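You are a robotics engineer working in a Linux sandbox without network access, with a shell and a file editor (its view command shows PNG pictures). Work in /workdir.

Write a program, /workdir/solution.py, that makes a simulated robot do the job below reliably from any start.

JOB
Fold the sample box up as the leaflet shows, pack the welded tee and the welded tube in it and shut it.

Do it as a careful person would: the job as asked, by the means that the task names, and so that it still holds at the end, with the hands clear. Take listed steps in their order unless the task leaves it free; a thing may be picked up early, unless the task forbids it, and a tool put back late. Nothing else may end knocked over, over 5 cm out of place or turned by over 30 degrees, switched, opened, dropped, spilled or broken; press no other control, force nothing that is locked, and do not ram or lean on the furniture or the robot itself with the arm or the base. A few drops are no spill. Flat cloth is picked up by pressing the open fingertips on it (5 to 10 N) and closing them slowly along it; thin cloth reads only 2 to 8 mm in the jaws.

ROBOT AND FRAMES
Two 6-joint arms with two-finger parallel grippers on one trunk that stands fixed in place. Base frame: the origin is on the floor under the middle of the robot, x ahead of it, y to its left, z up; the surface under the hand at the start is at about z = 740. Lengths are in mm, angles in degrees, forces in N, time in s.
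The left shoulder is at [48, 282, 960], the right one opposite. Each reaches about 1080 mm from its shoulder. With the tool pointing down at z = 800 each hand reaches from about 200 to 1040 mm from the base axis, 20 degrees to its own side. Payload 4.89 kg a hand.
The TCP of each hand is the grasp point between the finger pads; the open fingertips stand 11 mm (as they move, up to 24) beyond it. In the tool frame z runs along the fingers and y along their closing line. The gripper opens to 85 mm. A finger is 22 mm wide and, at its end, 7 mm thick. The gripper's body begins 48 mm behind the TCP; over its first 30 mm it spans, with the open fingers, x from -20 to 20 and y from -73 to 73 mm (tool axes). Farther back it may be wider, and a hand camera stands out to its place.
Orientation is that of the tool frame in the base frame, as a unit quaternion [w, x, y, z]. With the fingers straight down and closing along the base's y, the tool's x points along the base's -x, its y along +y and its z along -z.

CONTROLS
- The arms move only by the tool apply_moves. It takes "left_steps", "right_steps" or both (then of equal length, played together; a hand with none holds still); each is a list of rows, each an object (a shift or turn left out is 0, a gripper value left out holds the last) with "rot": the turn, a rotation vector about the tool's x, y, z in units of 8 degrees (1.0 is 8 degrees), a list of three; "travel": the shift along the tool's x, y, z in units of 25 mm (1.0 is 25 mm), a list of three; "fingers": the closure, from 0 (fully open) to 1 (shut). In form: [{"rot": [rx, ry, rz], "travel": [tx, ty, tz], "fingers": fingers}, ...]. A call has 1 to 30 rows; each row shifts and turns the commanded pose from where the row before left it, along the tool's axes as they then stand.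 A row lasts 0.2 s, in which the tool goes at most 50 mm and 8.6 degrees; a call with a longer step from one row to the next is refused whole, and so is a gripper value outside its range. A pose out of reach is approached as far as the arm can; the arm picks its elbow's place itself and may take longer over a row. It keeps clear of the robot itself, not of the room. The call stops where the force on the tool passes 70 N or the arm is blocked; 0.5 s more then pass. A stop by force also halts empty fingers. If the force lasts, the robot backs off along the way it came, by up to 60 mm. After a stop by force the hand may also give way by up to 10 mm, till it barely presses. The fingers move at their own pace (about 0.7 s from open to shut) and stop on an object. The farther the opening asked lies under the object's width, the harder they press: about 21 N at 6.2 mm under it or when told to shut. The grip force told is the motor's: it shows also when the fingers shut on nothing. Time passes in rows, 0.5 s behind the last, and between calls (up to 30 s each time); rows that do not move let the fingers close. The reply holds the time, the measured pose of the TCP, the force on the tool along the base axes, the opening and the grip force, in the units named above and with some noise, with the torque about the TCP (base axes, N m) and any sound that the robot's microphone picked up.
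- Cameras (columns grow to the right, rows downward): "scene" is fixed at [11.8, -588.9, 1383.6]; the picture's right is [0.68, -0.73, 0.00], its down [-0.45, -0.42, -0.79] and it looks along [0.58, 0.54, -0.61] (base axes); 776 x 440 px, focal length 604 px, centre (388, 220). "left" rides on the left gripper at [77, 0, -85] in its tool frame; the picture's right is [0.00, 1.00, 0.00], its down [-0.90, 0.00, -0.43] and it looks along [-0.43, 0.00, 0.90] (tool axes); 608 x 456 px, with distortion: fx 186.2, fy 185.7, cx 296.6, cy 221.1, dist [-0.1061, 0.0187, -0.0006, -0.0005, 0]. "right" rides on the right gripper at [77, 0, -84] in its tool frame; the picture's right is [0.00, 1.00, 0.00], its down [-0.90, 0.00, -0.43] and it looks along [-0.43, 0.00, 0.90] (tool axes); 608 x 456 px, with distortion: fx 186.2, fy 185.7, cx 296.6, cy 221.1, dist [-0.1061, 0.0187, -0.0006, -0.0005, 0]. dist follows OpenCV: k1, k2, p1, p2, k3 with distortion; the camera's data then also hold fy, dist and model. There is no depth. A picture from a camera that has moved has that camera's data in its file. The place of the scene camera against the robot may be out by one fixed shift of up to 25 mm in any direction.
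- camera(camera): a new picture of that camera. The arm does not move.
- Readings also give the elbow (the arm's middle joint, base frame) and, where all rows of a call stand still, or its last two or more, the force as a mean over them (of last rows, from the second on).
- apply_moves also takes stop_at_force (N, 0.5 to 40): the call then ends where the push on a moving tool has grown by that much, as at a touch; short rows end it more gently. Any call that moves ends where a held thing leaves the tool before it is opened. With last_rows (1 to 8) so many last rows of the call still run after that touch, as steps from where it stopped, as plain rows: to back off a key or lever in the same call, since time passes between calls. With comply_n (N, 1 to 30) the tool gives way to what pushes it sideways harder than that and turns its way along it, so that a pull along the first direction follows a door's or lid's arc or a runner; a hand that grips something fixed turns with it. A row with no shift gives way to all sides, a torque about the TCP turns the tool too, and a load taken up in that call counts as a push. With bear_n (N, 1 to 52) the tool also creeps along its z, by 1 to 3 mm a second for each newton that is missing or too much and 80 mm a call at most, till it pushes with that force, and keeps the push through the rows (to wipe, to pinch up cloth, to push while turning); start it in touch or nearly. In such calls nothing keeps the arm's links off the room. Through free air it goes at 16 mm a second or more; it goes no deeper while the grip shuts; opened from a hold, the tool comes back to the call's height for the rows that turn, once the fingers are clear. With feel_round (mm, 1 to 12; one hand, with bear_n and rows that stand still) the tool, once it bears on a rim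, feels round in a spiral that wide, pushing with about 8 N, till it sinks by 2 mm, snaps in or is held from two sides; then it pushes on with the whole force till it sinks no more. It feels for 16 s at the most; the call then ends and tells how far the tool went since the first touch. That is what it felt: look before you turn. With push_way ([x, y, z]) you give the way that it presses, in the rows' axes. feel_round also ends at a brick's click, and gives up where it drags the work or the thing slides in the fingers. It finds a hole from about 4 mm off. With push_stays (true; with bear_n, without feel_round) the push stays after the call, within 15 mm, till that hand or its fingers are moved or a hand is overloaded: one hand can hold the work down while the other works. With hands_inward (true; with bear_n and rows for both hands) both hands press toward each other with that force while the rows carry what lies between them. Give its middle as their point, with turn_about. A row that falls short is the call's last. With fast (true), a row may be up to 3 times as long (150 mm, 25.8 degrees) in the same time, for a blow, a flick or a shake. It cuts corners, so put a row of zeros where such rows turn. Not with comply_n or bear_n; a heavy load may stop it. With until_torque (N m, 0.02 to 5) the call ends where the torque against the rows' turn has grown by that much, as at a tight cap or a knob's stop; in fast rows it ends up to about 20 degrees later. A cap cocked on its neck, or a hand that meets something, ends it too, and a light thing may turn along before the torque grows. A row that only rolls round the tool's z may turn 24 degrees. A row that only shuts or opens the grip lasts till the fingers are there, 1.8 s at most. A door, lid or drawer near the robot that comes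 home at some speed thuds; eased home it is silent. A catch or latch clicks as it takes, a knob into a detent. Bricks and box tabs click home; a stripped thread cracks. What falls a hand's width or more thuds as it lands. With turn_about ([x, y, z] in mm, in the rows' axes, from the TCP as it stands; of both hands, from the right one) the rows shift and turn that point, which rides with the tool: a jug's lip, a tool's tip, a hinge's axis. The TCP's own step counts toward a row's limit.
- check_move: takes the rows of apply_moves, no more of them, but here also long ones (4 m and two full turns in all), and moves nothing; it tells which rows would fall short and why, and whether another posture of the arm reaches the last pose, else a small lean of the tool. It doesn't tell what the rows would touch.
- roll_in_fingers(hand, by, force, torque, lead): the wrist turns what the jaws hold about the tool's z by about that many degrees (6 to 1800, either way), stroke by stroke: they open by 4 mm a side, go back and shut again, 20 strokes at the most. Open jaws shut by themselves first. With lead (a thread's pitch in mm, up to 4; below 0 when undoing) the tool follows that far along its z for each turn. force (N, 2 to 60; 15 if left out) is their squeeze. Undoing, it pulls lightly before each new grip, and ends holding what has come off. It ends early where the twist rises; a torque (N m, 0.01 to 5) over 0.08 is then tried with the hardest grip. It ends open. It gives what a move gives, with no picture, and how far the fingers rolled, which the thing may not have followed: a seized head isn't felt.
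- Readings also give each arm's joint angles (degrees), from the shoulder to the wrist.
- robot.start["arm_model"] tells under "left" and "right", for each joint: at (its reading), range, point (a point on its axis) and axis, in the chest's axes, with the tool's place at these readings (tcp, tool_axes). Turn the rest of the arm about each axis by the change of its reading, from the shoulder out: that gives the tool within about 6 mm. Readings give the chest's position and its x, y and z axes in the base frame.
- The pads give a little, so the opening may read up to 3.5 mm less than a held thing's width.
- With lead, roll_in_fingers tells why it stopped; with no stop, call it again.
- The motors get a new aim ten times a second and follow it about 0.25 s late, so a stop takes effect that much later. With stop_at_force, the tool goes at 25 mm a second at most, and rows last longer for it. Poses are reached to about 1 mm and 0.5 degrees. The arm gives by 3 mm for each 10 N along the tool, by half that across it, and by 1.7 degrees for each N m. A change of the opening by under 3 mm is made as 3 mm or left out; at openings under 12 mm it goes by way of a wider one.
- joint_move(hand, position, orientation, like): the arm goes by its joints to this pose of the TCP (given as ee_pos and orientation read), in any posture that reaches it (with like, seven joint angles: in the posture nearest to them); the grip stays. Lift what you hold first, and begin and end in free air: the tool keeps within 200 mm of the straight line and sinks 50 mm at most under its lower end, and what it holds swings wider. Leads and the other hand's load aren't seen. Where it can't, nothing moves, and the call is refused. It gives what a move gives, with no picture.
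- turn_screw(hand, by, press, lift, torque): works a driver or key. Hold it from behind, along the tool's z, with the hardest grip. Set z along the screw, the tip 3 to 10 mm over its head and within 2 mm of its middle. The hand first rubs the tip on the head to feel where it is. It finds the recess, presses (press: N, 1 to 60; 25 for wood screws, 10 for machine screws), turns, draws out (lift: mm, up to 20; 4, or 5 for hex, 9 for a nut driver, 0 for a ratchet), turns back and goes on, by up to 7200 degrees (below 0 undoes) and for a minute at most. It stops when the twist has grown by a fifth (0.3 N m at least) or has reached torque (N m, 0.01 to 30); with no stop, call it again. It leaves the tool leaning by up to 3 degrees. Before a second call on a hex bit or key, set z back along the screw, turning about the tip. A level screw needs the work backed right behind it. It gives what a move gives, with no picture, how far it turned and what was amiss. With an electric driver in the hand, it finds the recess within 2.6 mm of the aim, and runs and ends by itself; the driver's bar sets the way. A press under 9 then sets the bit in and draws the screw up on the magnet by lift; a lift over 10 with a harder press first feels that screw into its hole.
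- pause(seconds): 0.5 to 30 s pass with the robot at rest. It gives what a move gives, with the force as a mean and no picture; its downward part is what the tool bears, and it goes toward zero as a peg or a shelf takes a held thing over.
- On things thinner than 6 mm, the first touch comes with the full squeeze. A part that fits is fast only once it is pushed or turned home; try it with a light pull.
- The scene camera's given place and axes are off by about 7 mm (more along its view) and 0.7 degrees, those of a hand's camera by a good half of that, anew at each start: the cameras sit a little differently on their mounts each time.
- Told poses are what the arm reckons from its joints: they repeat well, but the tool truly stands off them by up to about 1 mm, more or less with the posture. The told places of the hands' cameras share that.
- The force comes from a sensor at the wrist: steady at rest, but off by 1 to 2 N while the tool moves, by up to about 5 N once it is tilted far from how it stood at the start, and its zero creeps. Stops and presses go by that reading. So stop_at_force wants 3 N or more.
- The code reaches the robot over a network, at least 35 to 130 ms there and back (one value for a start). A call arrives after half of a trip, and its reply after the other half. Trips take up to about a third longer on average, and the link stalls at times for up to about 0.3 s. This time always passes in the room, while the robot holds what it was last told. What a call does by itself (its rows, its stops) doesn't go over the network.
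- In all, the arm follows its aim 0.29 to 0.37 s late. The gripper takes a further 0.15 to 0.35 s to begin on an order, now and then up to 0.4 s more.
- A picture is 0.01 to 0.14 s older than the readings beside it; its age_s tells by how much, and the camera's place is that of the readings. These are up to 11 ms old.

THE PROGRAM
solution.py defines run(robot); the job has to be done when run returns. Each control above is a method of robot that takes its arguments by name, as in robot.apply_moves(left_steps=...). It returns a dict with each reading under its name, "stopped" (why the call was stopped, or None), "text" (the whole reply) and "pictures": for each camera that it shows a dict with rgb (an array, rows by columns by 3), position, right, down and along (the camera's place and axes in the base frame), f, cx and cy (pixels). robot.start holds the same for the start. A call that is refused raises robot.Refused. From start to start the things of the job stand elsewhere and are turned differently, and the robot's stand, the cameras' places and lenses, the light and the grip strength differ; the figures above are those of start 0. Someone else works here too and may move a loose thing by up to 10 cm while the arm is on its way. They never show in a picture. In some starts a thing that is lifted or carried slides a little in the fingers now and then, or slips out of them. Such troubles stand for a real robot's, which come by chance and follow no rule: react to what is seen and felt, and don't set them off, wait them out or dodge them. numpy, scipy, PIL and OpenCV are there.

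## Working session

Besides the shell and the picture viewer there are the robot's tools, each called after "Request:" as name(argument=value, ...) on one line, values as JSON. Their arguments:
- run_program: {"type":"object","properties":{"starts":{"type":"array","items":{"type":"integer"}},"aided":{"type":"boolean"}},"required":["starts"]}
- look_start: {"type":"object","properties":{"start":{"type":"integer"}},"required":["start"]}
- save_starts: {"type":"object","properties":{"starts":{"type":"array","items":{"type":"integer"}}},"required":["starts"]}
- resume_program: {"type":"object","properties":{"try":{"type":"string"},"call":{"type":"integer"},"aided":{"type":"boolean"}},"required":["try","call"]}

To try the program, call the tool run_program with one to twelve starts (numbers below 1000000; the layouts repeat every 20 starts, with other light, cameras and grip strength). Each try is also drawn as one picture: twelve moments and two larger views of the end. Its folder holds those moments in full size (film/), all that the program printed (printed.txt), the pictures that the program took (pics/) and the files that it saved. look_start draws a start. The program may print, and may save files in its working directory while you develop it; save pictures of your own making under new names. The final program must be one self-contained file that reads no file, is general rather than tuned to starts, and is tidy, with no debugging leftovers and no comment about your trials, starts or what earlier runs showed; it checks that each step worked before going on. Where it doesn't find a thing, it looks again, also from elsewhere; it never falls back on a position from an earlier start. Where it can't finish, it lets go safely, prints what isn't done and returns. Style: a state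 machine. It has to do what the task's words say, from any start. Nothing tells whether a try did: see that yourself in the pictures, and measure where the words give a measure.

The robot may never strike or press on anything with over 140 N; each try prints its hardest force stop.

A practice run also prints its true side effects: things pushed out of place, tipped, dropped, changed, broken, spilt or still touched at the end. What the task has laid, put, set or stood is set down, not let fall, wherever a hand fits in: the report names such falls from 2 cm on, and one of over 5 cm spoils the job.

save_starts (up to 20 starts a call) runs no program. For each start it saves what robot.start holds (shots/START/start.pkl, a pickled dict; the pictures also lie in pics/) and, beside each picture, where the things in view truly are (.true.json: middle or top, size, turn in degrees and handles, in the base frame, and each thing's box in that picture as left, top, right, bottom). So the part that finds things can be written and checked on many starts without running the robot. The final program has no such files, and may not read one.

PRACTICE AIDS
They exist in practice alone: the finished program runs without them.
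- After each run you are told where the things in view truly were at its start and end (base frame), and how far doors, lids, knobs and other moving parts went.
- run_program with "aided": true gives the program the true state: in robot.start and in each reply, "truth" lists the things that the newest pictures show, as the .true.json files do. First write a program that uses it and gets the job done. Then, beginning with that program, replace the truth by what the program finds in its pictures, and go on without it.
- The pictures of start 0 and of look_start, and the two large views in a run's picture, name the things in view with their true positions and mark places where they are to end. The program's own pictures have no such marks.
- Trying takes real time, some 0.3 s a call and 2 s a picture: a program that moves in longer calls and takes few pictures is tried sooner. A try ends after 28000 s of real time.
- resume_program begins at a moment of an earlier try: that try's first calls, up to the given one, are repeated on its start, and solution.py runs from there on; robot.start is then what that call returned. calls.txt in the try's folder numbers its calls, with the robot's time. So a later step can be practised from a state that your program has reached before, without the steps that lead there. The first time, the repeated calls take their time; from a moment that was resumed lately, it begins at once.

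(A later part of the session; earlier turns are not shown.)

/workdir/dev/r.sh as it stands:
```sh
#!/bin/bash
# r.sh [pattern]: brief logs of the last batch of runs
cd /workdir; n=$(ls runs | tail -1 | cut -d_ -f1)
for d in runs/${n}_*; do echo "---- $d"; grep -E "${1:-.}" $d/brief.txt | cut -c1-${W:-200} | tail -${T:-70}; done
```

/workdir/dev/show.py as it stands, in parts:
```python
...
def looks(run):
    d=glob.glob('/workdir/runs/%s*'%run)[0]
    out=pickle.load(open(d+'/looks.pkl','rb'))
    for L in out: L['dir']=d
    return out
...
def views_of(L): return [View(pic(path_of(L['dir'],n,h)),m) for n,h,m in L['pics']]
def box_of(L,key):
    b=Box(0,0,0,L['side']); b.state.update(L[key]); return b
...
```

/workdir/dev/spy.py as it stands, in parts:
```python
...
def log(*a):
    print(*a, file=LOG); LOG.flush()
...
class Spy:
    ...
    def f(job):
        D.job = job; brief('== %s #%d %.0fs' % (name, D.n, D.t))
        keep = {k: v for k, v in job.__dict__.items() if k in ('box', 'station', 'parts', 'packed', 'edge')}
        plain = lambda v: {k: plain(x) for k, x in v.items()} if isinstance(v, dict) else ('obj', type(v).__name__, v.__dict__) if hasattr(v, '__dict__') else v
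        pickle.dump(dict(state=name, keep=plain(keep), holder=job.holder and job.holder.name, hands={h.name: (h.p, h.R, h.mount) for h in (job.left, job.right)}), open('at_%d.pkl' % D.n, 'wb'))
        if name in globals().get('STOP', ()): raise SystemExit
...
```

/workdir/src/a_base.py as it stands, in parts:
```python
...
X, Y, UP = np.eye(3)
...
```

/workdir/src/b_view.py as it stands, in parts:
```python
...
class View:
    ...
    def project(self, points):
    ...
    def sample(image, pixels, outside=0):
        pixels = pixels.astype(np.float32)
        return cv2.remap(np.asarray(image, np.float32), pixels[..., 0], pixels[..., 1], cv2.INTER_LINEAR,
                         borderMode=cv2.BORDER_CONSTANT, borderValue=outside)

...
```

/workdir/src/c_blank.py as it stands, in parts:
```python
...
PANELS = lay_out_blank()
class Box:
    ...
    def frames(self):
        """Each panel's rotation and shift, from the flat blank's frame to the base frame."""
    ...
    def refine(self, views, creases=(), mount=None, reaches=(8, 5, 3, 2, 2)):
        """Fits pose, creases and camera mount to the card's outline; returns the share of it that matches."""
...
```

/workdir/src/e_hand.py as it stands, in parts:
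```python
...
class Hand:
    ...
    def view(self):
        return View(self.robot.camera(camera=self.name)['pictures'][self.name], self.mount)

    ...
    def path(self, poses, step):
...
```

Request:
run_program(starts=[14,2,4,13], aided=true)

```text
start 14: the program ran to its end; ended at 935 s after 376 calls; force stops 0; side effects: lab box roll is still touched; picture: runs/046_start14/film.png
truly, at the start (base frame, mm): sample box middle [598.0, -42.0, 741.0], turned 161.0 degrees; welded tee middle [597.0, -433.0, 750.0], turned 0.0 degrees; sample box inside top [597.0, -44.0, 743.0], turned 161.0 degrees; welded tube middle [607.0, 269.0, 750.0], turned 127.0 degrees; sample box right front ear middle [522.0, 97.0, 741.0], turned to -0.0 degrees (shut 90.0, open 0.0); sample box left lid wing middle [631.0, -275.0, 741.0], turned to 0.0 degrees (shut 90.0, open 0.0); sample box inner wall middle [649.0, 111.0, 741.0], turned to 0.0 degrees (shut 90.0, open 0.0); sample box wall top middle [641.0, 85.0, 741.0], turned to -0.0 degrees (shut 90.0, open 0.0); sample box front wall middle [632.0, 59.0, 741.0], turned to -0.0 degrees (shut 90.0, open 0.0); sample box left back ear middle [674.0, -179.0, 741.0], turned to 0.0 degrees (shut 90.0, open 0.0); sample box right side middle [488.0, -5.0, 741.0], turned to 0.0 degrees (shut 90.0, open 0.0); sample box lid middle [532.0, -239.0, 741.0], turned to 0.0 degrees (shut 90.0, open 0.0); sample box lid flap middle [501.0, -330.0, 741.0], turned to 0.0 degrees (shut 90.0, open 0.0); sample box back wall middle [564.0, -143.0, 741.0], turned to -0.0 degrees (shut 90.0, open 0.0); leaflet middle [880.0, -72.0, 873.0], turned -91.0 degrees; sample box left side middle [708.0, -79.0, 741.0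], turned to 0.0 degrees (shut 90.0, open 0.0)
truly, at the end (base frame, mm): sample box middle [571.0, -3.0, 741.0], turned -178.0 degrees; welded tee middle [572.0, -31.0, 753.0], turned 2.0 degrees; sample box inside top [571.0, -5.0, 743.0], turned -178.0 degrees; welded tube middle [569.0, 21.0, 753.0], turned -178.0 degrees; sample box wall top middle [568.0, 75.0, 791.0], turned to 88.1 degrees (shut 90.0, open 0.0); sample box inner wall middle [568.0, 72.0, 767.0], turned to 91.1 degrees (shut 90.0, open 0.0); sample box front wall middle [568.0, 79.0, 766.0], turned to 89.4 degrees (shut 90.0, open 0.0); sample box right front ear middle [506.0, 73.0, 766.0], turned to 89.6 degrees (shut 90.0, open 0.0); sample box right side middle [480.0, -7.0, 766.0], turned to 89.1 degrees (shut 90.0, open 0.0); sample box left side middle [663.0, 1.0, 766.0], turned to 89.5 degrees (shut 90.0, open 0.0); sample box lid flap middle [578.0, -163.0, 933.0], turned to 53.3 degrees (shut 90.0, open 0.0); sample box right back ear middle [510.0, -86.0, 766.0], turned to 85.0 degrees (shut 90.0, open 0.0); sample box left back ear middle [639.0, -81.0, 766.0], turned to 85.4 degrees (shut 90.0, open 0.0); sample box back wall middle [575.0, -104.0, 757.0], turned to 39.0 degrees (shut 90.0, open 0.0); sample box right lid wing middle [494.0, -135.0, 854.0], turned to 103.3 degrees (shut 90.0, open 0.0); sample box lid middle [577.0, -148.0, 845.0], turned to 31.4 degrees (shut 90.0, open 0.0)
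truly, parts that move: sample box right front ear turns from 90 (shut) to 0 (open) degrees: -0 at the start, -69.3 to 161.2 on the way, 89.6 at the end; sample box left lid wing turns from 90 (shut) to 0 (open) degrees: 0 at the start, -0.3 to 172 on the way, 103.4 at the end; sample box inner wall turns from 90 (shut) to 0 (open) degrees: 0 at the start, -5.9 to 109 on the way, 91.1 at the end; sample box wall top turns from 90 (shut) to 0 (open) degrees: -0 at the start, -0 to 98.4 on the way, 88.1 at the end; sample box front wall turns from 90 (shut) to 0 (open) degrees: -0 at the start, -0.2 to 90.6 on the way, 89.4 at the end; sample box left back ear turns from 90 (shut) to 0 (open) degrees: 0 at the start, -64 to 158.9 on the way, 85.4 at the end; sample box right side turns from 90 (shut) to 0 (open) degrees: 0 at the start, 0 to 157.9 on the way, 89.1 at the end; sample box lid turns from 90 (shut) to 0 (open) degrees: 0 at the start, -0.3 to 66.7 on the way, 31.4 at the end

start 2: the program ran to its end; ended at 900 s after 344 calls; force stops 0; side effects: lab box roll is still touched; picture: runs/046_start2/film.png
truly, at the start (base frame, mm): sample box middle [408.0, 65.0, 741.0], turned 5.0 degrees; welded tee middle [607.0, -299.0, 750.0], turned -19.0 degrees; sample box inside top [408.0, 67.0, 743.0], turned 5.0 degrees; welded tube middle [490.0, 498.0, 750.0], turned 15.0 degrees; sample box right lid wing middle [495.0, 284.0, 741.0], turned to 0.0 degrees (shut 90.0, open 0.0); sample box right front ear middle [533.0, -32.0, 741.0], turned to -0.0 degrees (shut 90.0, open 0.0); leaflet middle [720.0, 46.0, 873.0], turned -92.0 degrees; sample box inner wall middle [422.0, -96.0, 741.0], turned to 0.0 degrees (shut 90.0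, open 0.0); sample box wall top middle [420.0, -69.0, 741.0], turned to -0.0 degrees (shut 90.0, open 0.0); sample box front wall middle [417.0, -41.0, 741.0], turned to -0.0 degrees (shut 90.0, open 0.0); sample box lid flap middle [381.0, 368.0, 741.0], turned to 0.0 degrees (shut 90.0, open 0.0); sample box right back ear middle [514.0, 180.0, 741.0], turned to 0.0 degrees (shut 90.0, open 0.0); sample box right side middle [524.0, 75.0, 741.0], turned to 0.0 degrees (shut 90.0, open 0.0); sample box lid middle [390.0, 271.0, 741.0], turned to 0.0 degrees (shut 90.0, open 0.0); yellow plug middle [443.0, 676.0, 748.0], turned -90.0 degrees; sample box left front ear middle [302.0, -52.0, 741.0], turned to -0.0 degrees (shut 90.0, open 0.0)
truly, at the end (base frame, mm): sample box middle [425.0, 16.0, 741.0], turned 2.0 degrees; welded tee middle [426.0, 44.0, 753.0], turned 2.0 degrees; sample box inside top [425.0, 18.0, 743.0], turned 2.0 degrees; welded tube middle [427.0, -8.0, 753.0], turned 2.0 degrees; sample box wall top middle [427.0, -62.0, 791.0], turned to 87.5 degrees (shut 90.0, open 0.0); sample box inner wall middle [427.0, -58.0, 767.0], turned to 91.7 degrees (shut 90.0, open 0.0); sample box front wall middle [427.0, -66.0, 766.0], turned to 89.4 degrees (shut 90.0, open 0.0); sample box left front ear middle [365.0, -64.0, 766.0], turned to 89.6 degrees (shut 90.0, open 0.0); sample box left side middle [333.0, 13.0, 766.0], turned to 89.1 degrees (shut 90.0, open 0.0); sample box right side middle [516.0, 19.0, 766.0], turned to 89.1 degrees (shut 90.0, open 0.0); sample box lid flap middle [418.0, 198.0, 923.0], turned to 53.7 degrees (shut 90.0, open 0.0); sample box left back ear middle [357.0, 95.0, 766.0], turned to 84.0 degrees (shut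 90.0, open 0.0); sample box right back ear middle [486.0, 100.0, 766.0], turned to 83.8 degrees (shut 90.0, open 0.0); sample box back wall middle [421.0, 119.0, 755.0], turned to 32.5 degrees (shut 90.0, open 0.0); sample box lid middle [419.0, 173.0, 837.0], turned to 31.2 degrees (shut 90.0, open 0.0); sample box right lid wing middle [502.0, 161.0, 848.0], turned to 103.4 degrees (shut 90.0, open 0.0)
truly, parts that move: sample box right lid wing turns from 90 (shut) to 0 (open) degrees: 0 at the start, -0.3 to 172 on the way, 103.4 at the end; sample box right front ear turns from 90 (shut) to 0 (open) degrees: -0 at the start, -69.6 to 157.7 on the way, 89.6 at the end; sample box inner wall turns from 90 (shut) to 0 (open) degrees: 0 at the start, -5.1 to 109.8 on the way, 91.7 at the end; sample box wall top turns from 90 (shut) to 0 (open) degrees: -0 at the start, -0 to 98.2 on the way, 87.5 at the end; sample box front wall turns from 90 (shut) to 0 (open) degrees: -0 at the start, -0.2 to 90.6 on the way, 89.4 at the end; sample box lid flap turns from 90 (shut) to 0 (open) degrees: 0 at the start, 0 to 100.1 on the way, 53.7 at the end; sample box right back ear turns from 90 (shut) to 0 (open) degrees: 0 at the start, -69.6 to 156.5 on the way, 83.8 at the end; sample box right side turns from 90 (shut) to 0 (open) degrees: 0 at the start, 0 to 158 on the way, 89.1 at the end

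start 4: the program ran to its end; ended at 972 s after 393 calls; force stops 0; side effects: none; picture: runs/046_start4/film.png
truly, at the start (base frame, mm): sample box middle [600.0, -7.0, 741.0], turned 16.0 degrees; welded tee middle [682.0, -359.0, 750.0], turned 163.0 degrees; sample box inside top [600.0, -5.0, 743.0], turned 16.0 degrees; welded tube middle [712.0, 364.0, 750.0], turned -1.0 degrees; sample box inner wall middle [645.0, -162.0, 741.0], turned to 0.0 degrees (shut 90.0, open 0.0); sample box wall top middle [637.0, -136.0, 741.0], turned to -0.0 degrees (shut 90.0, open 0.0); sample box lid middle [543.0, 192.0, 741.0], turned to 0.0 degrees (shut 90.0, open 0.0); sample box right lid wing middle [644.0, 225.0, 741.0], turned to 0.0 degrees (shut 90.0, open 0.0); sample box front wall middle [630.0, -109.0, 741.0], turned to -0.0 degrees (shut 90.0, open 0.0); sample box lid flap middle [516.0, 285.0, 741.0], turned to 0.0 degrees (shut 90.0, open 0.0); sample box left front ear middle [518.0, -142.0, 741.0], turned to -0.0 degrees (shut 90.0, open 0.0); sample box back wall middle [571.0, 95.0, 741.0], turned to -0.0 degrees (shut 90.0, open 0.0); sample box left lid wing middle [440.0, 166.0, 741.0], turned to 0.0 degrees (shut 90.0, open 0.0); sample box right back ear middle [683.0, 127.0, 741.0], turned to 0.0 degrees (shut 90.0, open 0.0); sample box right front ear middle [741.0, -78.0, 741.0], turned to -0.0 degrees (shut 90.0, open 0.0); sample box left back ear middle [460.0, 63.0, 741.0], turned to 0.0 degrees (shut 90.0, open 0.0)
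truly, at the end (base frame, mm): sample box middle [574.0, -12.0, 741.0], turned -3.0 degrees; welded tee middle [577.0, 14.0, 753.0], turned 177.0 degrees; sample box inside top [575.0, -10.0, 743.0], turned -3.0 degrees; welded tube middle [573.0, -39.0, 753.0], turned -3.0 degrees; sample box back wall middle [578.0, 70.0, 766.0], turned to 87.6 degrees (shut 90.0, open 0.0); sample box lid middle [575.0, -5.0, 789.0], turned to 93.9 degrees (shut 90.0, open 0.0); sample box left back ear middle [514.0, 69.0, 766.0], turned to 89.4 degrees (shut 90.0, open 0.0); sample box right back ear middle [642.0, 63.0, 766.0], turned to 89.4 degrees (shut 90.0, open 0.0); sample box wall top middle [571.0, -91.0, 791.0], turned to 86.8 degrees (shut 90.0, open 0.0); sample box front wall middle [571.0, -94.0, 766.0], turned to 89.4 degrees (shut 90.0, open 0.0); sample box inner wall middle [571.0, -87.0, 767.0], turned to 92.4 degrees (shut 90.0, open 0.0); sample box left lid wing middle [492.0, -4.0, 770.0], turned to 102.6 degrees (shut 90.0, open 0.0); sample box lid flap middle [571.0, -82.0, 766.0], turned to 85.9 degrees (shut 90.0, open 0.0); sample box right lid wing middle [657.0, -12.0, 770.0], turned to 102.7 degrees (shut 90.0, open 0.0); sample box left side middle [483.0, -8.0, 766.0], turned to 89.6 degrees (shut 90.0, open 0.0); sample box right side middle [666.0, -17.0, 766.0], turned to 89.5 degrees (shut 90.0, open 0.0)
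truly, parts that move: sample box inner wall turns from 90 (shut) to 0 (open) degrees: 0 at the start, -3.4 to 109.9 on the way, 92.4 at the end; sample box wall top turns from 90 (shut) to 0 (open) degrees: -0 at the start, -0 to 98.1 on the way, 86.8 at the end; sample box lid turns from 90 (shut) to 0 (open) degrees: 0 at the start, -0.3 to 93.9 on the way, 93.9 at the end; sample box right lid wing turns from 90 (shut) to 0 (open) degrees: 0 at the start, 0 to 172 on the way, 102.7 at the end; sample box front wall turns from 90 (shut) to 0 (open) degrees: -0 at the start, -0.2 to 90.4 on the way, 89.4 at the end; sample box lid flap turns from 90 (shut) to 0 (open) degrees: 0 at the start, -5.8 to 102.6 on the way, 85.9 at the end; sample box left front ear turns from 90 (shut) to 0 (open) degrees: -0 at the start, -68.1 to 156.8 on the way, 89.6 at the end; sample box back wall turns from 90 (shut) to 0 (open) degrees: -0 at the start, -0 to 90.5 on the way, 87.6 at the end

start 13: the program ran to its end; ended at 51 s after 32 calls; force stops 0; side effects: none; picture: runs/046_start13/film.png
truly, at the start (base frame, mm): sample box middle [442.0, -124.0, 741.0], turned 21.0 degrees; welded tee middle [348.0, -379.0, 750.0], turned 144.0 degrees; sample box inside top [441.0, -123.0, 743.0], turned 21.0 degrees; welded tube middle [345.0, 311.0, 750.0], turned -29.0 degrees; sample box right back ear middle [512.0, 16.0, 741.0], turned to 0.0 degrees (shut 90.0, open 0.0); sample box right lid wing middle [464.0, 110.0, 741.0], turned to 0.0 degrees (shut 90.0, open 0.0); sample box right side middle [550.0, -82.0, 741.0], turned to 0.0 degrees (shut 90.0, open 0.0); sample box inner wall middle [501.0, -275.0, 741.0], turned to 0.0 degrees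 (shut 90.0, open 0.0); sample box lid middle [367.0, 69.0, 741.0], turned to 0.0 degrees (shut 90.0, open 0.0); sample box back wall middle [403.0, -25.0, 741.0], turned to -0.0 degrees (shut 90.0, open 0.0); sample box wall top middle [491.0, -249.0, 741.0], turned to -0.0 degrees (shut 90.0, open 0.0); leaflet middle [716.0, -145.0, 873.0], turned -87.0 degrees; sample box left front ear middle [373.0, -267.0, 741.0], turned to -0.0 degrees (shut 90.0, open 0.0); sample box front wall middle [481.0, -223.0, 741.0], turned to -0.0 degrees (shut 90.0, open 0.0); sample box lid flap middle [332.0, 159.0, 741.0], turned to 0.0 degrees (shut 90.0, open 0.0); sample box right front ear middle [589.0, -182.0, 741.0], turned to -0.0 degrees (shut 90.0, open 0.0)
truly, at the end (base frame, mm): sample box middle [442.0, -124.0, 741.0], turned 21.0 degrees; welded tee middle [348.0, -379.0, 750.0], turned 144.0 degrees; sample box inside top [441.0, -123.0, 743.0], turned 21.0 degrees; welded tube middle [345.0, 311.0, 750.0], turned -29.0 degrees; sample box inner wall middle [501.0, -275.0, 741.0], turned to 0.0 degrees (shut 90.0, open 0.0); sample box wall top middle [491.0, -249.0, 741.0], turned to -0.0 degrees (shut 90.0, open 0.0); sample box front wall middle [481.0, -223.0, 741.0], turned to -0.0 degrees (shut 90.0, open 0.0); sample box left front ear middle [373.0, -267.0, 741.0], turned to -0.0 degrees (shut 90.0, open 0.0); sample box left side middle [334.0, -166.0, 741.0], turned to 0.0 degrees (shut 90.0, open 0.0); sample box right front ear middle [589.0, -182.0, 741.0], turned to -0.0 degrees (shut 90.0, open 0.0); sample box right side middle [550.0, -82.0, 741.0], turned to 0.0 degrees (shut 90.0, open 0.0); leaflet middle [716.0, -145.0, 873.0], turned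 -87.0 degrees; sample box back wall middle [403.0, -25.0, 741.0], turned to -0.0 degrees (shut 90.0, open 0.0); sample box left back ear middle [296.0, -68.0, 741.0], turned to 0.0 degrees (shut 90.0, open 0.0); sample box lid flap middle [332.0, 159.0, 741.0], turned to 0.0 degrees (shut 90.0, open 0.0); sample box right lid wing middle [464.0, 110.0, 741.0], turned to 0.0 degrees (shut 90.0, open 0.0)
truly, parts that move: sample box right back ear turns from 90 (shut) to 0 (open) degrees: 0 at the start, 0 to 0 on the way, 0 at the end; sample box right lid wing turns from 90 (shut) to 0 (open) degrees: 0 at the start, 0 to 0 on the way, 0 at the end; sample box right side turns from 90 (shut) to 0 (open) degrees: 0 at the start, 0 to 0 on the way, 0 at the end; sample box inner wall turns from 90 (shut) to 0 (open) degrees: 0 at the start, 0 to 0 on the way, 0 at the end; sample box lid turns from 90 (shut) to 0 (open) degrees: 0 at the start, 0 to 0 on the way, 0 at the end; sample box back wall turns from 90 (shut) to 0 (open) degrees: -0 at the start, -0 to -0 on the way, -0 at the end; sample box wall top turns from 90 (shut) to 0 (open) degrees: -0 at the start, -0 to -0 on the way, -0 at the end; sample box left front ear turns from 90 (shut) to 0 (open) degrees: -0 at the start, -0 to -0 on the way, -0 at the end
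```

```bash
cd /workdir; T=7 W=260 dev/r.sh; grep -hE "TROUBLE|#3[0-9]+ .*shut" runs/046_start{14,2}/log.txt | cut -c1-200 | tail -12
```

```text
---- runs/046_start13
start @442,-124,741/21/0 tee@348,-379,750/144/0 tube@345,311,750/-29/0
== survey #0 0s
station 416 -30 -0.0 q1.00 [ 4.  -0.7 -5.   0.6 -0.  -0.1] [-1.2 -4.2  3.7  0.   0.1  0. ]
== clear #29 44s
#32 TROUBLE there is no room to park the tube
gave up
end #32 51s x=442 y=-124 yaw=21 side-=0 side+=0 front=-0 back=-0 top=-0 inner=0 lid=0 flap=0 wing-=0 wing+=0 fe-=-0 fe+=-0 be-=0 be+=0
---- runs/046_start14
#363 part tube m0.92 609 268 127 err 2 -1 0
#373 929s look l q0.93 572,-4/2.3 x+0.7 y-0.8 yaw+0.3 wing-=98(103)
== shut #373 929s
#374 929s look r q0.89 568,-11/2.6 x-2.9 y-7.7 yaw+0.6 front=80(89) top=63(88) inner=115(91) back=46(39) lid=25(31) flap=42(53) side+=87(90) fe+=90(90) be+=85(85) wing+=88(103) fe-=92(90) wing-=111(103)
#376 TROUBLE the fingers did not come down on the card as expected
gave up
end #376 935s x=571 y=-3 yaw=2 side+=90 side-=89 front=89 back=39 top=88 inner=91 lid=31 flap=53 wing+=103 wing-=103 fe+=90 fe-=90 be+=85 be-=85
---- runs/046_start2
#331 part tube m0.99 505 -257 180 err 0 1 0
#341 893s look r q0.92 425,16/1.8 x-0.0 y+0.5 yaw-0.2 be+=78(84) fe-=90(90) wing-=96(103)
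== shut #341 893s
#342 893s look l q0.96 422,23/1.8 x-3.2 y+7.3 yaw-0.2 front=83(89) top=60(88) inner=116(92) back=36(32) lid=28(31) side+=87(89) fe+=72(90) be+=84(84) wing+=119(103) wing-=117(103)
#344 TROUBLE the fingers did not come down on the card as expected
gave up
end #344 900s x=425 y=16 yaw=2 side-=89 side+=89 front=89 back=32 top=88 inner=92 lid=31 flap=54 wing-=103 wing+=103 fe-=90 fe+=90 be-=84 be+=84
---- runs/046_start4
#370 910s look r q0.87 575,-7/-3.1 x+1.5 y-1.2 yaw-0.1 back=49(37) lid=10(20) wing+=111(103) wing-=98(103)
== shut #370 910s
#371 910s look l q0.88 568,-12/-2.8 x-5.7 y-5.5 yaw+0.2 front=97(89) back=33(37) lid=23(20) flap=57(55) side+=84(89) fe+=94(90) be+=84(85) wing+=91(103) side-=96(90) fe-=80(90) be-=84(85) wing-=113(103)
#379 932s shut r tip -0 -71 58 F 2 -1 0 w68 oF 1 2 -0 |  ['stopped in row 4 (right hand): the held thing left the tool; the comma']
#385 948s shut r tip -1 -84 54 F 2 -0 -0 w0 oF 1 2 2 | lid=82 flap=93 @574,-12,741/-3/0 tee@577,15,753/177/0 tube@573,-38,753/-3/0 ['stopped in row 4 (left hand): the held thing left the tool; the comman']
#393 972s look r q0.78 572,-13/-3.0 x-1.9 y-1.1 yaw-0.0 front=91(89) back=88(88) lid=86(94) flap=86(86) side+=87(90) fe+=85(90) be+=89(89) wing+=101(103) side-=94(90) fe-=86(90) be-=89(89) wing-=102(103)
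end #393 972s x=574 y=-12 yaw=-3 side-=90 side+=90 front=89 back=88 top=87 inner=92 lid=94 flap=86 wing-=103 wing+=103 fe-=90 fe+=90 be-=89 be+=89
#376 TROUBLE the fingers did not come down on the card as expected
#344 TROUBLE the fingers did not come down on the card as expected
```

```bash
cd /workdir; rm -f tmp/m.png; python3 dev/show.py 046_start2 341 342 t
```

```text
(no output)
```

View /workdir/tmp/m.png

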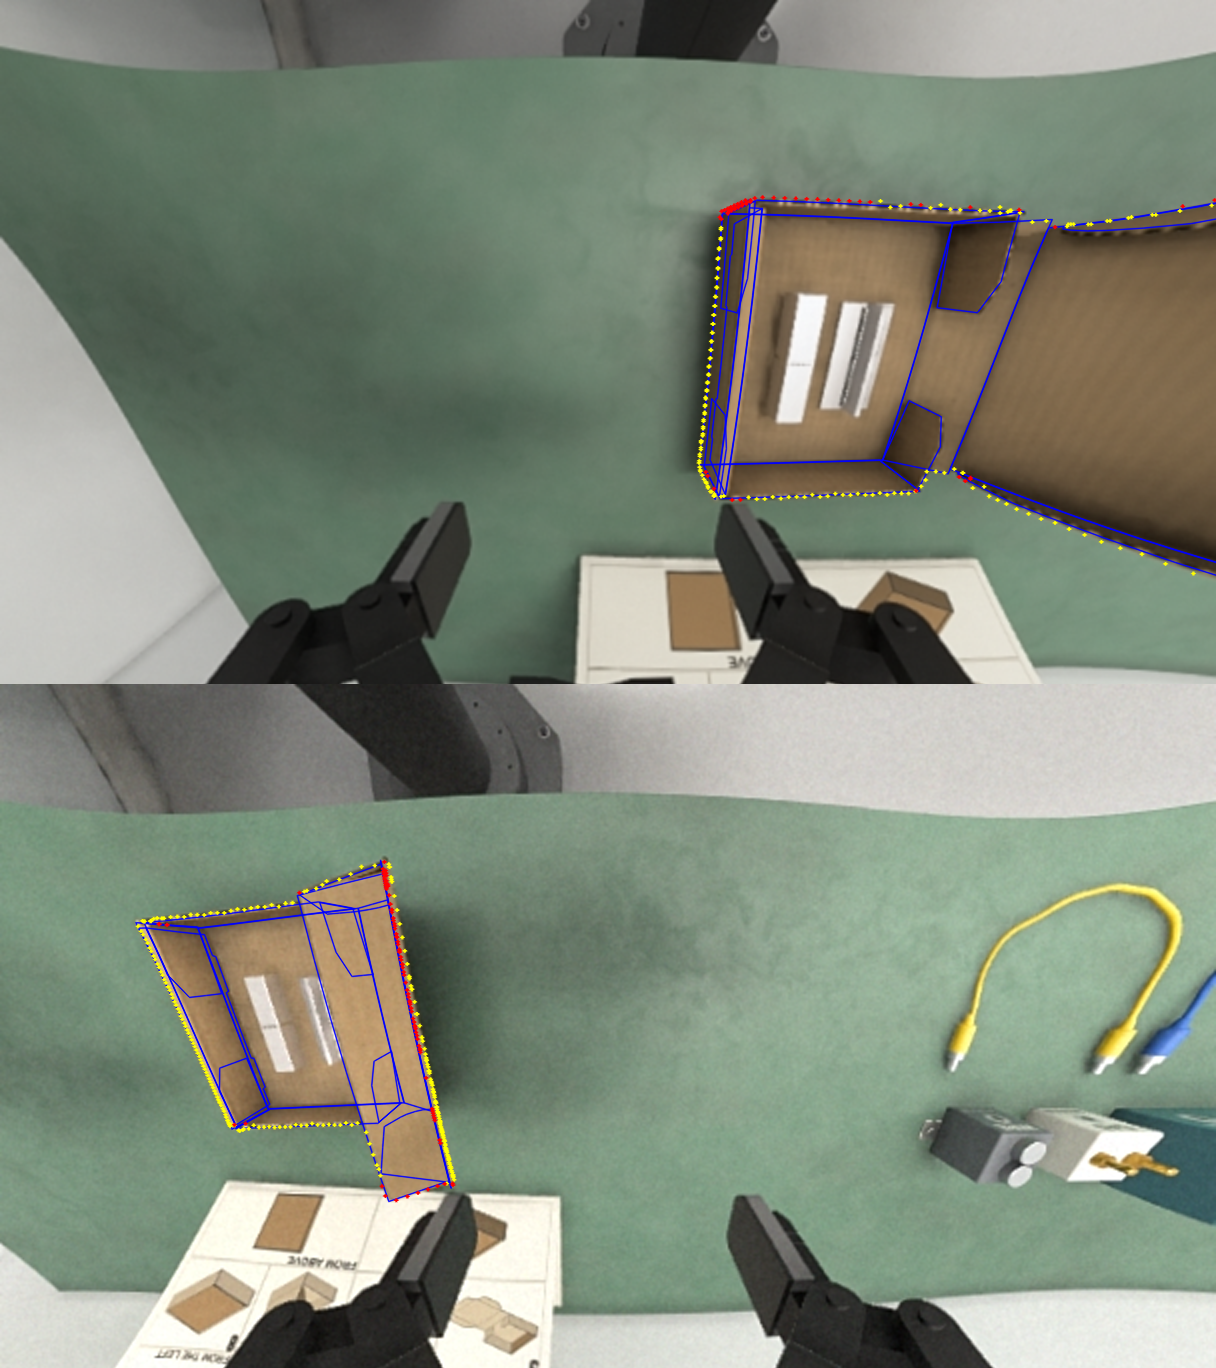

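```bash
cd /workdir; cat > dev/v1.py <<'E'
import sys; sys.path.insert(0,'/workdir/dev')
from show import *
def contrast(box, view, name):
    R,t=box.frames()[name]; P=PANELS[name]
    keep=abs((P.points-P.hinge)@np.cross(UP,P.axis))>6
    pts=P.points[keep]@R.T+t; n=P.normals[keep]@R.T
    mid=view.project(pts); al=view.project(pts+np.cross(n,R[:,2]))-mid
    out=al[:,::-1]*[1,-1]/np.linalg.norm(al,axis=1,keepdims=True)
    g=view.sample(np.log(view.rgb.sum(2)), mid[:,None]+np.array([-3,0,3])[:,None]*out[:,None])
    return np.mean(np.minimum(np.ptp(g,axis=1),0.35))
for run in ('043','046_start14','046_start2','046_start4'):
    for L in looks(run):
        T=L['truth']
        if T['side+']>60 and T['front']<5 and T['top']<3:
            v=views_of(L)[0]; out=[]
            for name in ('back ear+','back ear-','front ear+','front ear-'):
                b=box_of(L,'after'); b.refine([v]); A=np.arange(-50,125,2.); sc=[]
                for a in A:
                    b.state[name]=a; sc.append(contrast(b,v,name))
                sc=np.array(sc); i=sc.argmax(); sec=sc[abs(A-A[i])>14].max()
                out.append('%4.0f(%4.0f) %.2f/%.2f'%(A[i],T[name],sc[i],sec))
            print(run,L['pics'][0][0],'F' if (L['pics'][0][1][0]=='right')==(L['side']>0) else 'B',' | '.join(out))
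E
python3 dev/v1.py
```

```text
043 158 B    4( -39) 0.21/0.17 |    4( -38) 0.32/0.21 |   32( -38) 0.26/0.25 |   -6( -38) 0.34/0.23
043 163 F  -38( -39) 0.25/0.21 |  -42( -38) 0.34/0.26 |  -40( -38) 0.21/0.21 |  -40( -38) 0.29/0.23
043 167 B    4( -39) 0.21/0.18 |    4( -38) 0.31/0.21 |   12( -38) 0.30/0.28 |   28( -38) 0.25/0.25
043 182 B   84(  83) 0.24/0.15 |   84(  85) 0.26/0.17 |   -6( -38) 0.28/0.26 |  102( -39) 0.21/0.20
043 187 B   84(  83) 0.24/0.15 |   84(  85) 0.26/0.17 |  -34( -38) 0.20/0.17 |  -36( -39) 0.20/0.16
043 191 F   84(  83) 0.28/0.28 |  -16(  85) 0.30/0.29 |  -32( -38) 0.24/0.23 |  -40( -39) 0.27/0.18
043 205 F  122(  82) 0.30/0.30 |  -20(  85) 0.28/0.27 |   88(  82) 0.29/0.24 |   88(  82) 0.29/0.26
046_start14 163 B  -28( -36) 0.24/0.22 |    4( -39) 0.34/0.33 |  -32( -36) 0.33/0.28 |  -40( -39) 0.34/0.34
046_start14 168 F  -12( -36) 0.23/0.20 |  -24( -39) 0.26/0.19 |   88( -36) 0.21/0.18 |    4( -39) 0.29/0.22
046_start14 172 B    6( -36) 0.22/0.22 |    4( -39) 0.33/0.32 |  124( -36) 0.27/0.26 |  -42( -39) 0.33/0.24
046_start14 186 B   86(  84) 0.27/0.20 |   80(  83) 0.28/0.22 |  106( -36) 0.26/0.25 |  -42( -39) 0.32/0.20
046_start14 191 B   86(  84) 0.27/0.20 |   80(  83) 0.28/0.21 |  104( -36) 0.17/0.17 |  -42( -39) 0.32/0.18
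046_start14 195 F   40(  84) 0.28/0.25 |  -14(  83) 0.26/0.23 |  -40( -36) 0.23/0.21 |  -42( -39) 0.22/0.18
046_start14 208 F   42(  84) 0.26/0.26 |  -18(  83) 0.28/0.23 |   86(  82) 0.26/0.14 |   78(  82) 0.19/0.18
046_start2 134 B    6( -39) 0.23/0.18 |    4( -38) 0.31/0.24 |  104( -39) 0.28/0.26 |   -4( -38) 0.32/0.22
046_start2 139 F  -42( -39) 0.26/0.21 |  -40( -38) 0.34/0.19 |  -38( -39) 0.25/0.21 |  -40( -38) 0.29/0.28
046_start2 143 B    6( -39) 0.22/0.19 |    4( -38) 0.32/0.24 |    8( -39) 0.27/0.26 |   30( -38) 0.24/0.23
046_start2 156 B   88(  83) 0.29/0.18 |   82(  82) 0.23/0.18 |  106( -39) 0.26/0.24 |  116( -38) 0.23/0.23
046_start2 161 B   88(  83) 0.30/0.17 |   82(  82) 0.24/0.19 |  -40( -39) 0.20/0.18 |  -32( -38) 0.21/0.17
046_start2 165 F    6(  83) 0.30/0.29 |   78(  82) 0.27/0.27 |  -40( -39) 0.27/0.21 |  -40( -38) 0.28/0.21
046_start2 178 F   32(  83) 0.32/0.30 |   76(  82) 0.27/0.25 |   88(  82) 0.26/0.25 |   76(  83) 0.30/0.20
046_start4 161 B    4( -38) 0.21/0.20 |    4( -38) 0.33/0.26 |   94( -38) 0.27/0.27 |    0( -38) 0.32/0.24
046_start4 166 F  -36( -38) 0.28/0.21 |  -40( -38) 0.32/0.27 |   88( -38) 0.21/0.19 |  -40( -38) 0.29/0.24
046_start4 170 B    4( -38) 0.21/0.18 |    4( -38) 0.34/0.26 |    6( -38) 0.28/0.26 |   82( -38) 0.24/0.22
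046_start4 183 B   88(  84) 0.28/0.16 |   84(  84) 0.25/0.18 |   96( -38) 0.27/0.25 |  -40( -38) 0.23/0.21
046_start4 188 B   90(  84) 0.25/0.15 |   84(  84) 0.25/0.18 |  -40( -38) 0.21/0.18 |  -40( -38) 0.23/0.17
046_start4 192 F   36(  84) 0.29/0.27 |  -16(  84) 0.30/0.28 |   86( -38) 0.21/0.20 |  -40( -38) 0.29/0.19
046_start4 206 F  -18(  84) 0.29/0.28 |  -16(  84) 0.30/0.27 |   88(  82) 0.28/0.27 |   76(  82) 0.29/0.19
```

```bash
cd /workdir; grep -h "bend_ear" runs/046_start{14,2,4}/log.txt | cut -c1-150 | grep -E "=1[45]" ; echo; grep -hE "front_wall|raise_front|crease_front|roll_front|seat_front" runs/046_start2/log.txt | cut -c1-150
```

```text
#175 388s back_ears.bend_ear r tip 44 50 18 F -1 -0 1 w45 oF -0 0 20 | side+=83 be+=159 
#181 407s back_ears.bend_ear r tip -43 51 18 F 1 0 1 w45 oF -1 -0 20 | side-=84 be-=158 
#198 452s front_ears.bend_ear l tip 43 -51 19 F -2 -0 0 w45 oF -5 -2 40 | side+=84 fe+=157 
#147 350s back_ears.bend_ear l tip 42 51 19 F -0 1 -0 w45 oF -2 1 19 | side+=85 be+=156 @419,15,741/2/0 
#152 369s back_ears.bend_ear l tip -43 51 19 F 1 1 -0 w45 oF -2 1 20 | side-=84 be-=158 
#169 413s front_ears.bend_ear r tip 43 -52 18 F -0 -1 1 w45 oF -2 -1 41 | side+=84 fe+=158 
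#174 432s front_ears.bend_ear r tip -43 -51 18 F 0 -1 -0 w45 oF -2 -0 41 | side-=84 fe-=159 
#173 382s back_ears.bend_ear l tip 43 51 19 F -1 -0 -1 w45 oF 0 1 19 | side+=85 be+=158 
#179 401s back_ears.bend_ear l tip -43 51 17 F 0 0 -0 w45 oF 1 1 19 | side-=85 be-=159 
#196 444s front_ears.bend_ear r tip 44 -52 18 F -0 0 1 w45 oF -4 -1 40 | side+=84 fe+=158 
#201 462s front_ears.bend_ear r tip -41 -52 17 F 2 -0 1 w45 oF -4 -1 40 | side-=86 fe-=157 

== front_wall #178 442s
#181 448s front_wall.scoop r tip 1 -190 -0 F -0 -3 2 w0 oF -2 0 41 |  
#185 460s front_wall.scoop r tip 0 -190 36 F 0 0 0 w0 oF -3 3 41 | top=15 inner=7 
#189 466s raise_front.fly r tip 0 -186 21 F -0 -0 1 w40 oF -3 2 41 |  
#191 470s front_wall.raise_front r tip 1 -149 22 F 1 6 1 w3 oF -3 2 42 | front=4 top=26 inner=18 
#192 475s front_wall.raise_front r tip 0 -126 59 F 0 2 -6 w3 oF -2 2 41 | front=46 top=17 inner=7 
#193 479s front_wall.raise_front r tip 1 -82 75 F -1 -4 0 w3 oF -2 1 41 | front=89 top=6 inner=-5 fe-=90 fe+=90 
#195 487s front_wall.raise_front r tip 1 -82 76 F 1 -2 0 w25 oF -3 2 41 | front=76 top=16 inner=2 fe-=88 fe+=88 
#196 489s front_wall.raise_front r tip 0 -122 64 F -1 0 0 w25 oF -2 2 41 | front=50 fe-=85 fe+=85 
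#197 490s raise_front.fly r tip 1 -137 112 F -0 0 -0 w25 oF -2 2 41 |  
#198 491s crease_front.fly r tip -0 -164 84 F -0 0 1 w0 oF -3 2 41 |  
#199 494s front_wall.crease_front r tip 1 -89 83 F -0 -1 1 w0 oF -3 1 41 | front=76 top=24 inner=8 fe-=88 fe+=88 
#200 500s front_wall.crease_front r tip 1 -49 53 F -2 1 6 w0 oF -2 2 40 | front=91 top=77 inner=15 fe-=93 fe+=94 
#202 514s front_wall.crease_front r tip 1 -61 76 F -1 -0 0 w0 oF -2 1 40 | front=79 top=57 inner=6 fe-=89 fe+=89 
#203 517s front_wall.crease_front r tip 0 -136 77 F -0 -0 1 w0 oF -2 1 41 | front=52 top=46 inner=3 fe-=86 fe+=86 
#204 518s roll_front.fly r tip 1 -153 55 F -1 0 1 w34 oF -2 2 40 |  
#205 523s front_wall.roll_front r tip 0 -71 55 F -1 -2 1 w34 oF -2 1 41 | front=90 top=54 fe-=90 fe+=90 
#206 527s front_wall.roll_front r tip 1 -68 27 F -1 5 2 w34 oF -2 1 41 | side-=90 side+=90 top=98 inner=34 
#207 529s roll_front.grip r tip 1 -71 26 F 1 -2 2 w27 oF -2 1 40 | inner=45 
#208 531s front_wall.roll_front r tip 1 -71 14 F 2 -0 -0 w26 oF -2 1 41 | inner=56 ['stopped in row 5 (right hand): the held thing left the tool; the 
#209 532s front_wall.roll_front r tip 1 -72 11 F -0 4 5 w26 oF -2 1 40 | inner=59 
#210 535s roll_front.grip r tip 1 -79 12 F -1 -17 7 w9 oF -2 3 40 | top=70 inner=110 @421,17,741/2/0 
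#211 537s front_wall.roll_front r tip 1 -79 12 F -1 -6 11 w9 oF -2 3 40 |  
#212 540s front_wall.roll_front r tip 1 -79 12 F 1 -1 1 w9 oF -2 2 40 |  
#213 542s roll_front.grip r tip 0 -79 13 F -0 0 -0 w30 oF -2 3 40 | top=76 inner=102 @421,17,741/1/0 
#214 544s roll_front.fly r tip -0 -79 103 F 0 0 -0 w30 oF -2 3 40 |  
#215 545s seat_front.fly r tip 0 -76 57 F 0 -1 0 w0 oF -2 2 40 |  
#216 547s seat_front.bear r tip 0 -75 51 F -4 -0 18 w0 oF -2 2 40 | top=87 inner=92 ['heard: click, click']
#218 559s front_wall.seat_front r tip -1 -76 62 F -0 -0 -0 w0 oF -2 2 40 |  
#219 560s seat_front.fly r tip -0 -77 102 F -0 0 -0 w0 oF -2 2 40 |  
#220 561s seat_front.fly r tip -0 -76 111 F 0 0 -0 w0 oF -2 3 40 |  
```

```bash
cd /workdir; for s in 14 2 4; do grep -hE "look" runs/046_start$s/brief.txt | cut -c1-170 | grep -E "side[-+]=2|top=[0-9]{1,2}\(.*|flap=|wing" | head -12; echo; done; sed -n '/== shut/,$p' runs/046_start4/log.txt | cut -c1-170
```

```text
#115 213s look r q0.99 572,-6/2.2 x-0.9 y-1.0 yaw+0.2 side-=24(22)
#218 502s look l q0.99 569,-5/2.2 x-0.3 y-0.8 yaw+0.2 top=21(17) fe+=81(82)
#253 601s look l q0.94 570,-5/2.4 x-0.2 y-0.6 yaw+0.4 front=90(89) top=87(88) inner=91(91) side+=91(90) fe+=86(90) side-=92(90) fe-=86(90)
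#272 646s look r q0.91 569,-4/2.5 x-0.7 y-0.8 yaw+0.5 lid=6(6) flap=10(11) be+=67(84)
#286 702s look r q0.66 FAIL 569,-4/2.5 x-1.7 y-0.8 yaw+0.5 top=88(88) back=48(48) lid=36(36) be+=87(87) be-=86(86)
#297 731s look r q0.74 FAIL 569,-4/2.5 x-1.7 y-0.8 yaw+0.5 wing-=58(58)
#310 771s look r q0.74 FAIL 569,-4/2.5 x-2.7 y-0.8 yaw+0.5 back=45(45) wing-=103(103)
#320 799s look r q0.77 569,-4/2.7 x-3.4 y-0.8 yaw+0.7 flap=0(1) side+=85(90) fe+=85(90) wing+=39(59) side-=92(89) fe-=93(90) wing-=108(103)
#333 838s look r q0.73 FAIL 569,-4/2.7 x-3.4 y-0.8 yaw+0.7 flap=5(5) side+=90(90) fe+=90(90) wing+=103(103) side-=89(89) fe-=90(90) wing-=103(103)
#343 862s look r q0.79 568,-10/3.5 x-4.3 y-6.8 yaw+1.5 front=80(89) top=70(88) inner=95(91) back=44(39) lid=27(31) flap=49(53) side+=83(90) wing+=89(103) side-=95(89) fe-
#348 871s look l q0.95 571,-3/2.3 x+0.4 y-0.3 yaw+0.3 front=90(89) top=87(88) inner=91(91) back=38(39) lid=33(31) flap=53(53) side+=91(90) fe+=86(90) be+=92(85) wing+=102
#361 901s look l q0.93 571,-4/2.3 x+0.3 y-0.6 yaw+0.3 wing-=99(103)

#98 194s look l q1.00 419,17/1.3 x-0.6 y+0.8 yaw+0.3 side-=23(21)
#126 278s look l q0.98 418,17/1.5 x-0.6 y+0.9 yaw-0.5 side+=28(26)
#188 463s look r q0.88 421,17/1.5 x+0.6 y+0.1 yaw-0.5 top=20(15) inner=3(7) fe+=84(82)
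#222 563s look r q0.89 421,17/1.3 x+0.0 y-0.0 yaw-0.7 front=89(89) top=86(88) inner=92(92) side-=92(90) fe-=86(90)
#241 608s look l q0.96 421,17/1.4 x+0.1 y+0.6 yaw-0.6 lid=6(6) flap=10(11)
#265 695s look l q0.86 422,20/1.5 x-0.9 y+3.5 yaw-0.5 top=56(88) inner=104(92) flap=4(7) side+=75(89) side-=85(89) fe-=82(90) wing-=58(58)
#278 731s look l q0.90 424,28/1.3 x+0.3 y+11.6 yaw-0.7 front=75(89) top=69(88) inner=98(92) back=53(42) lid=26(38) side+=90(89) side-=89(89) fe-=90(90) wing-=105(103)
#288 759s look l q0.92 423,22/1.4 x-2.0 y+6.4 yaw-0.6 front=83(89) top=63(88) inner=99(92) back=41(36) lid=34(39) flap=1(7) wing+=58(58) wing-=108(103)
#300 796s look l q0.93 424,18/1.7 x-0.2 y+2.5 yaw-0.3 front=88(89) top=87(88) inner=92(92) back=36(35) flap=7(7) wing+=106(103) wing-=104(103)
#310 821s look l q0.93 423,27/1.7 x-2.1 y+11.2 yaw-0.3 front=76(89) top=70(88) inner=100(92) back=40(32) lid=24(31) flap=50(54) wing+=119(103) wing-=115(103)
#315 830s look r q0.93 426,17/1.7 x+1.1 y+0.5 yaw-0.3 front=92(89) top=88(88) inner=92(92) back=49(32) lid=17(31) flap=54(54) side+=92(89) fe+=86(90) be+=80(84) wing+=113
#328 864s look r q0.91 425,17/1.9 x-0.1 y+0.8 yaw-0.1 back=31(32) lid=32(31) be+=84(84) wing+=100(103) wing-=96(103)

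#115 209s look l q1.00 571,-6/-2.9 x-0.8 y+0.2 yaw+0.1 side-=21(20)
#216 493s look r q0.90 570,-6/-2.7 x-0.1 y-0.7 yaw+0.3 top=17(13) inner=8(10)
#250 590s look r q0.85 571,-6/-3.0 x-1.0 y-1.2 yaw+0.0 front=91(89) top=86(87) inner=92(92) fe+=86(90) side-=92(90) fe-=90(90)
#270 634s look l q0.96 572,-6/-2.8 x-0.3 y-0.2 yaw+0.2 lid=7(6) flap=9(11)
#294 719s look l q0.88 570,9/-3.1 x-2.7 y+14.8 yaw-0.1 front=66(89) top=77(87) inner=97(92) back=62(47) lid=16(32) flap=3(6) side+=85(89) be+=80(86) side-=94(90) wing-=64
#306 752s look l q0.82 572,5/-3.5 x-2.4 y+10.7 yaw-0.5 front=76(89) top=70(87) inner=99(92) back=52(41) lid=25(32) flap=-15(6) be+=86(86) wing-=117(103)
#317 780s look l q0.83 573,-1/-3.3 x-1.1 y+5.4 yaw-0.3 front=83(89) top=64(87) inner=102(92) back=43(37) lid=28(33) flap=-3(1) side+=89(89) wing+=61(59) side-=91(90) wing
#329 817s look l q0.85 568,3/-2.6 x-5.7 y+9.1 yaw+0.4 front=78(89) top=68(87) inner=100(92) back=46(37) lid=19(29) flap=2(2) side+=84(89) wing+=130(103) side-=97(90) be-=
#340 843s look l q0.86 569,-5/-2.7 x-5.4 y+0.6 yaw+0.3 front=90(89) top=89(87) inner=92(92) back=38(37) flap=52(55) side+=84(89) fe+=87(90) wing+=96(103) side-=96(90) be-
#345 852s look r q0.88 576,-7/-3.0 x+1.9 y-1.4 yaw-0.0 front=94(89) back=49(37) lid=10(20) flap=55(55) side+=92(89) wing+=111(103) side-=89(90) fe-=85(90) wing-=98(103)
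#358 883s look r q0.86 575,-7/-3.1 x+1.3 y-1.1 yaw-0.1 front=90(89) back=49(37) lid=9(20) wing+=111(103) wing-=98(103)
#370 910s look r q0.87 575,-7/-3.1 x+1.5 y-1.2 yaw-0.1 back=49(37) lid=10(20) wing+=111(103) wing-=98(103)

== shut #370 910s
#371 910s look l q0.88 568,-12/-2.8 x-5.7 y-5.5 yaw+0.2 front=97(89) back=33(37) lid=23(20) flap=57(55) side+=84(89) fe+=94(90) be+=84(85) wing+=91(103) side-=96(90) fe-=
#372 915s hold.fly r tip -0 -70 73 F 2 -0 0 w68 oF -0 -0 -1 |  
#373 916s hold.touch r tip -0 -70 59 F 2 -0 1 w68 oF -0 -1 -0 |  ['stopped in row 4 (right hand): the force on the tool changed by as muc']
#374 918s hold.bear r tip 0 -71 58 F 1 1 18 w70 oF -0 -1 -0 | @574,-6,742/-3/0 tee@577,20,754/177/0 
#375 921s lower_lid.fly l tip 2 242 28 F -0 1 1 w75 oF -0 -1 19 | lid=22 @574,-6,741/-3/0 tee@576,20,753/177/0 
#376 922s lower_lid.fly l tip 0 242 28 F 2 1 1 w75 oF -0 -0 19 |  
#377 926s shut.lower_lid l tip 0 152 81 F 1 1 -1 w75 oF 0 -1 18 | back=59 lid=28 be-=87 be+=87 @574,-6,742/-3/0 tee@576,20,754/177/0 
#378 931s shut.lower_lid l tip 1 60 64 F 1 3 1 w76 oF -0 -1 19 | back=90 lid=58 be-=90 be+=90 @574,-6,741/-3/0 tee@576,20,753/177/0 
#379 932s shut r tip -0 -71 58 F 2 -1 0 w68 oF 1 2 -0 |  ['stopped in row 4 (right hand): the held thing left the tool; the comma']
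#380 934s shut r tip 0 -70 67 F 3 0 0 w68 oF 1 1 0 | tube@573,-33,753/-3/0 
#381 935s shut.tilt_lid l tip 1 57 60 F 2 2 1 w76 oF 2 -0 -0 | lid=60 @574,-9,741/-3/0 tee@577,18,753/177/0 tube@573,-35,753/-3/0 
#382 939s tuck_flap.fly r tip -1 -90 118 F 2 -0 0 w0 oF 1 1 0 | @574,-10,741/-3/0 tee@576,17,753/177/0 tube@573,-36,753/-3/0 
#383 945s shut.tuck_flap r tip -0 -71 55 F -0 -2 2 w0 oF 1 4 -0 | back=88 lid=78 flap=98 
#384 947s shut.tilt_lid l tip 1 51 52 F -2 6 5 w77 oF 1 -4 2 | lid=80 tee@576,16,753/177/0 tube@573,-37,753/-3/0 
#385 948s shut r tip -1 -84 54 F 2 -0 -0 w0 oF 1 2 2 | lid=82 flap=93 @574,-12,741/-3/0 tee@577,15,753/177/0 tube@573,-38,753/-3/0 ['stopped in row 4 (left hand): the hel
#386 950s shut r tip 0 -102 54 F 2 0 0 w0 oF 1 2 1 |  
#387 952s shut.fly r tip -0 -55 101 F 1 -0 1 w0 oF 1 0 0 | tee@577,14,753/177/0 tube@573,-39,753/-3/0 
#388 953s shut.fly l tip 1 87 143 F 0 -0 -1 w75 oF 1 0 0 |  
#389 957s shut.touch r tip -0 -55 50 F 1 1 2 w0 oF 1 -0 -1 | lid=94 flap=86 
#390 pause | 
#391 970s shut r tip 0 -55 70 F 1 -0 0 w0 oF 0 -0 -1 |  
#392 972s go_to_post.fly r tip 40 -144 169 F -0 1 0 w85 oF 1 -0 -0 |  
#393 972s look r q0.78 572,-13/-3.0 x-1.9 y-1.1 yaw-0.0 front=91(89) back=88(88) lid=86(94) flap=86(86) side+=87(90) fe+=85(90) be+=89(89) wing+=101(103) side-=94(90) fe-
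end #393 972s x=574 y=-12 yaw=-3 side-=90 side+=90 front=89 back=88 top=87 inner=92 lid=94 flap=86 wing-=103 wing+=103 fe-=90 fe+=90 be-=89 be+=89
```

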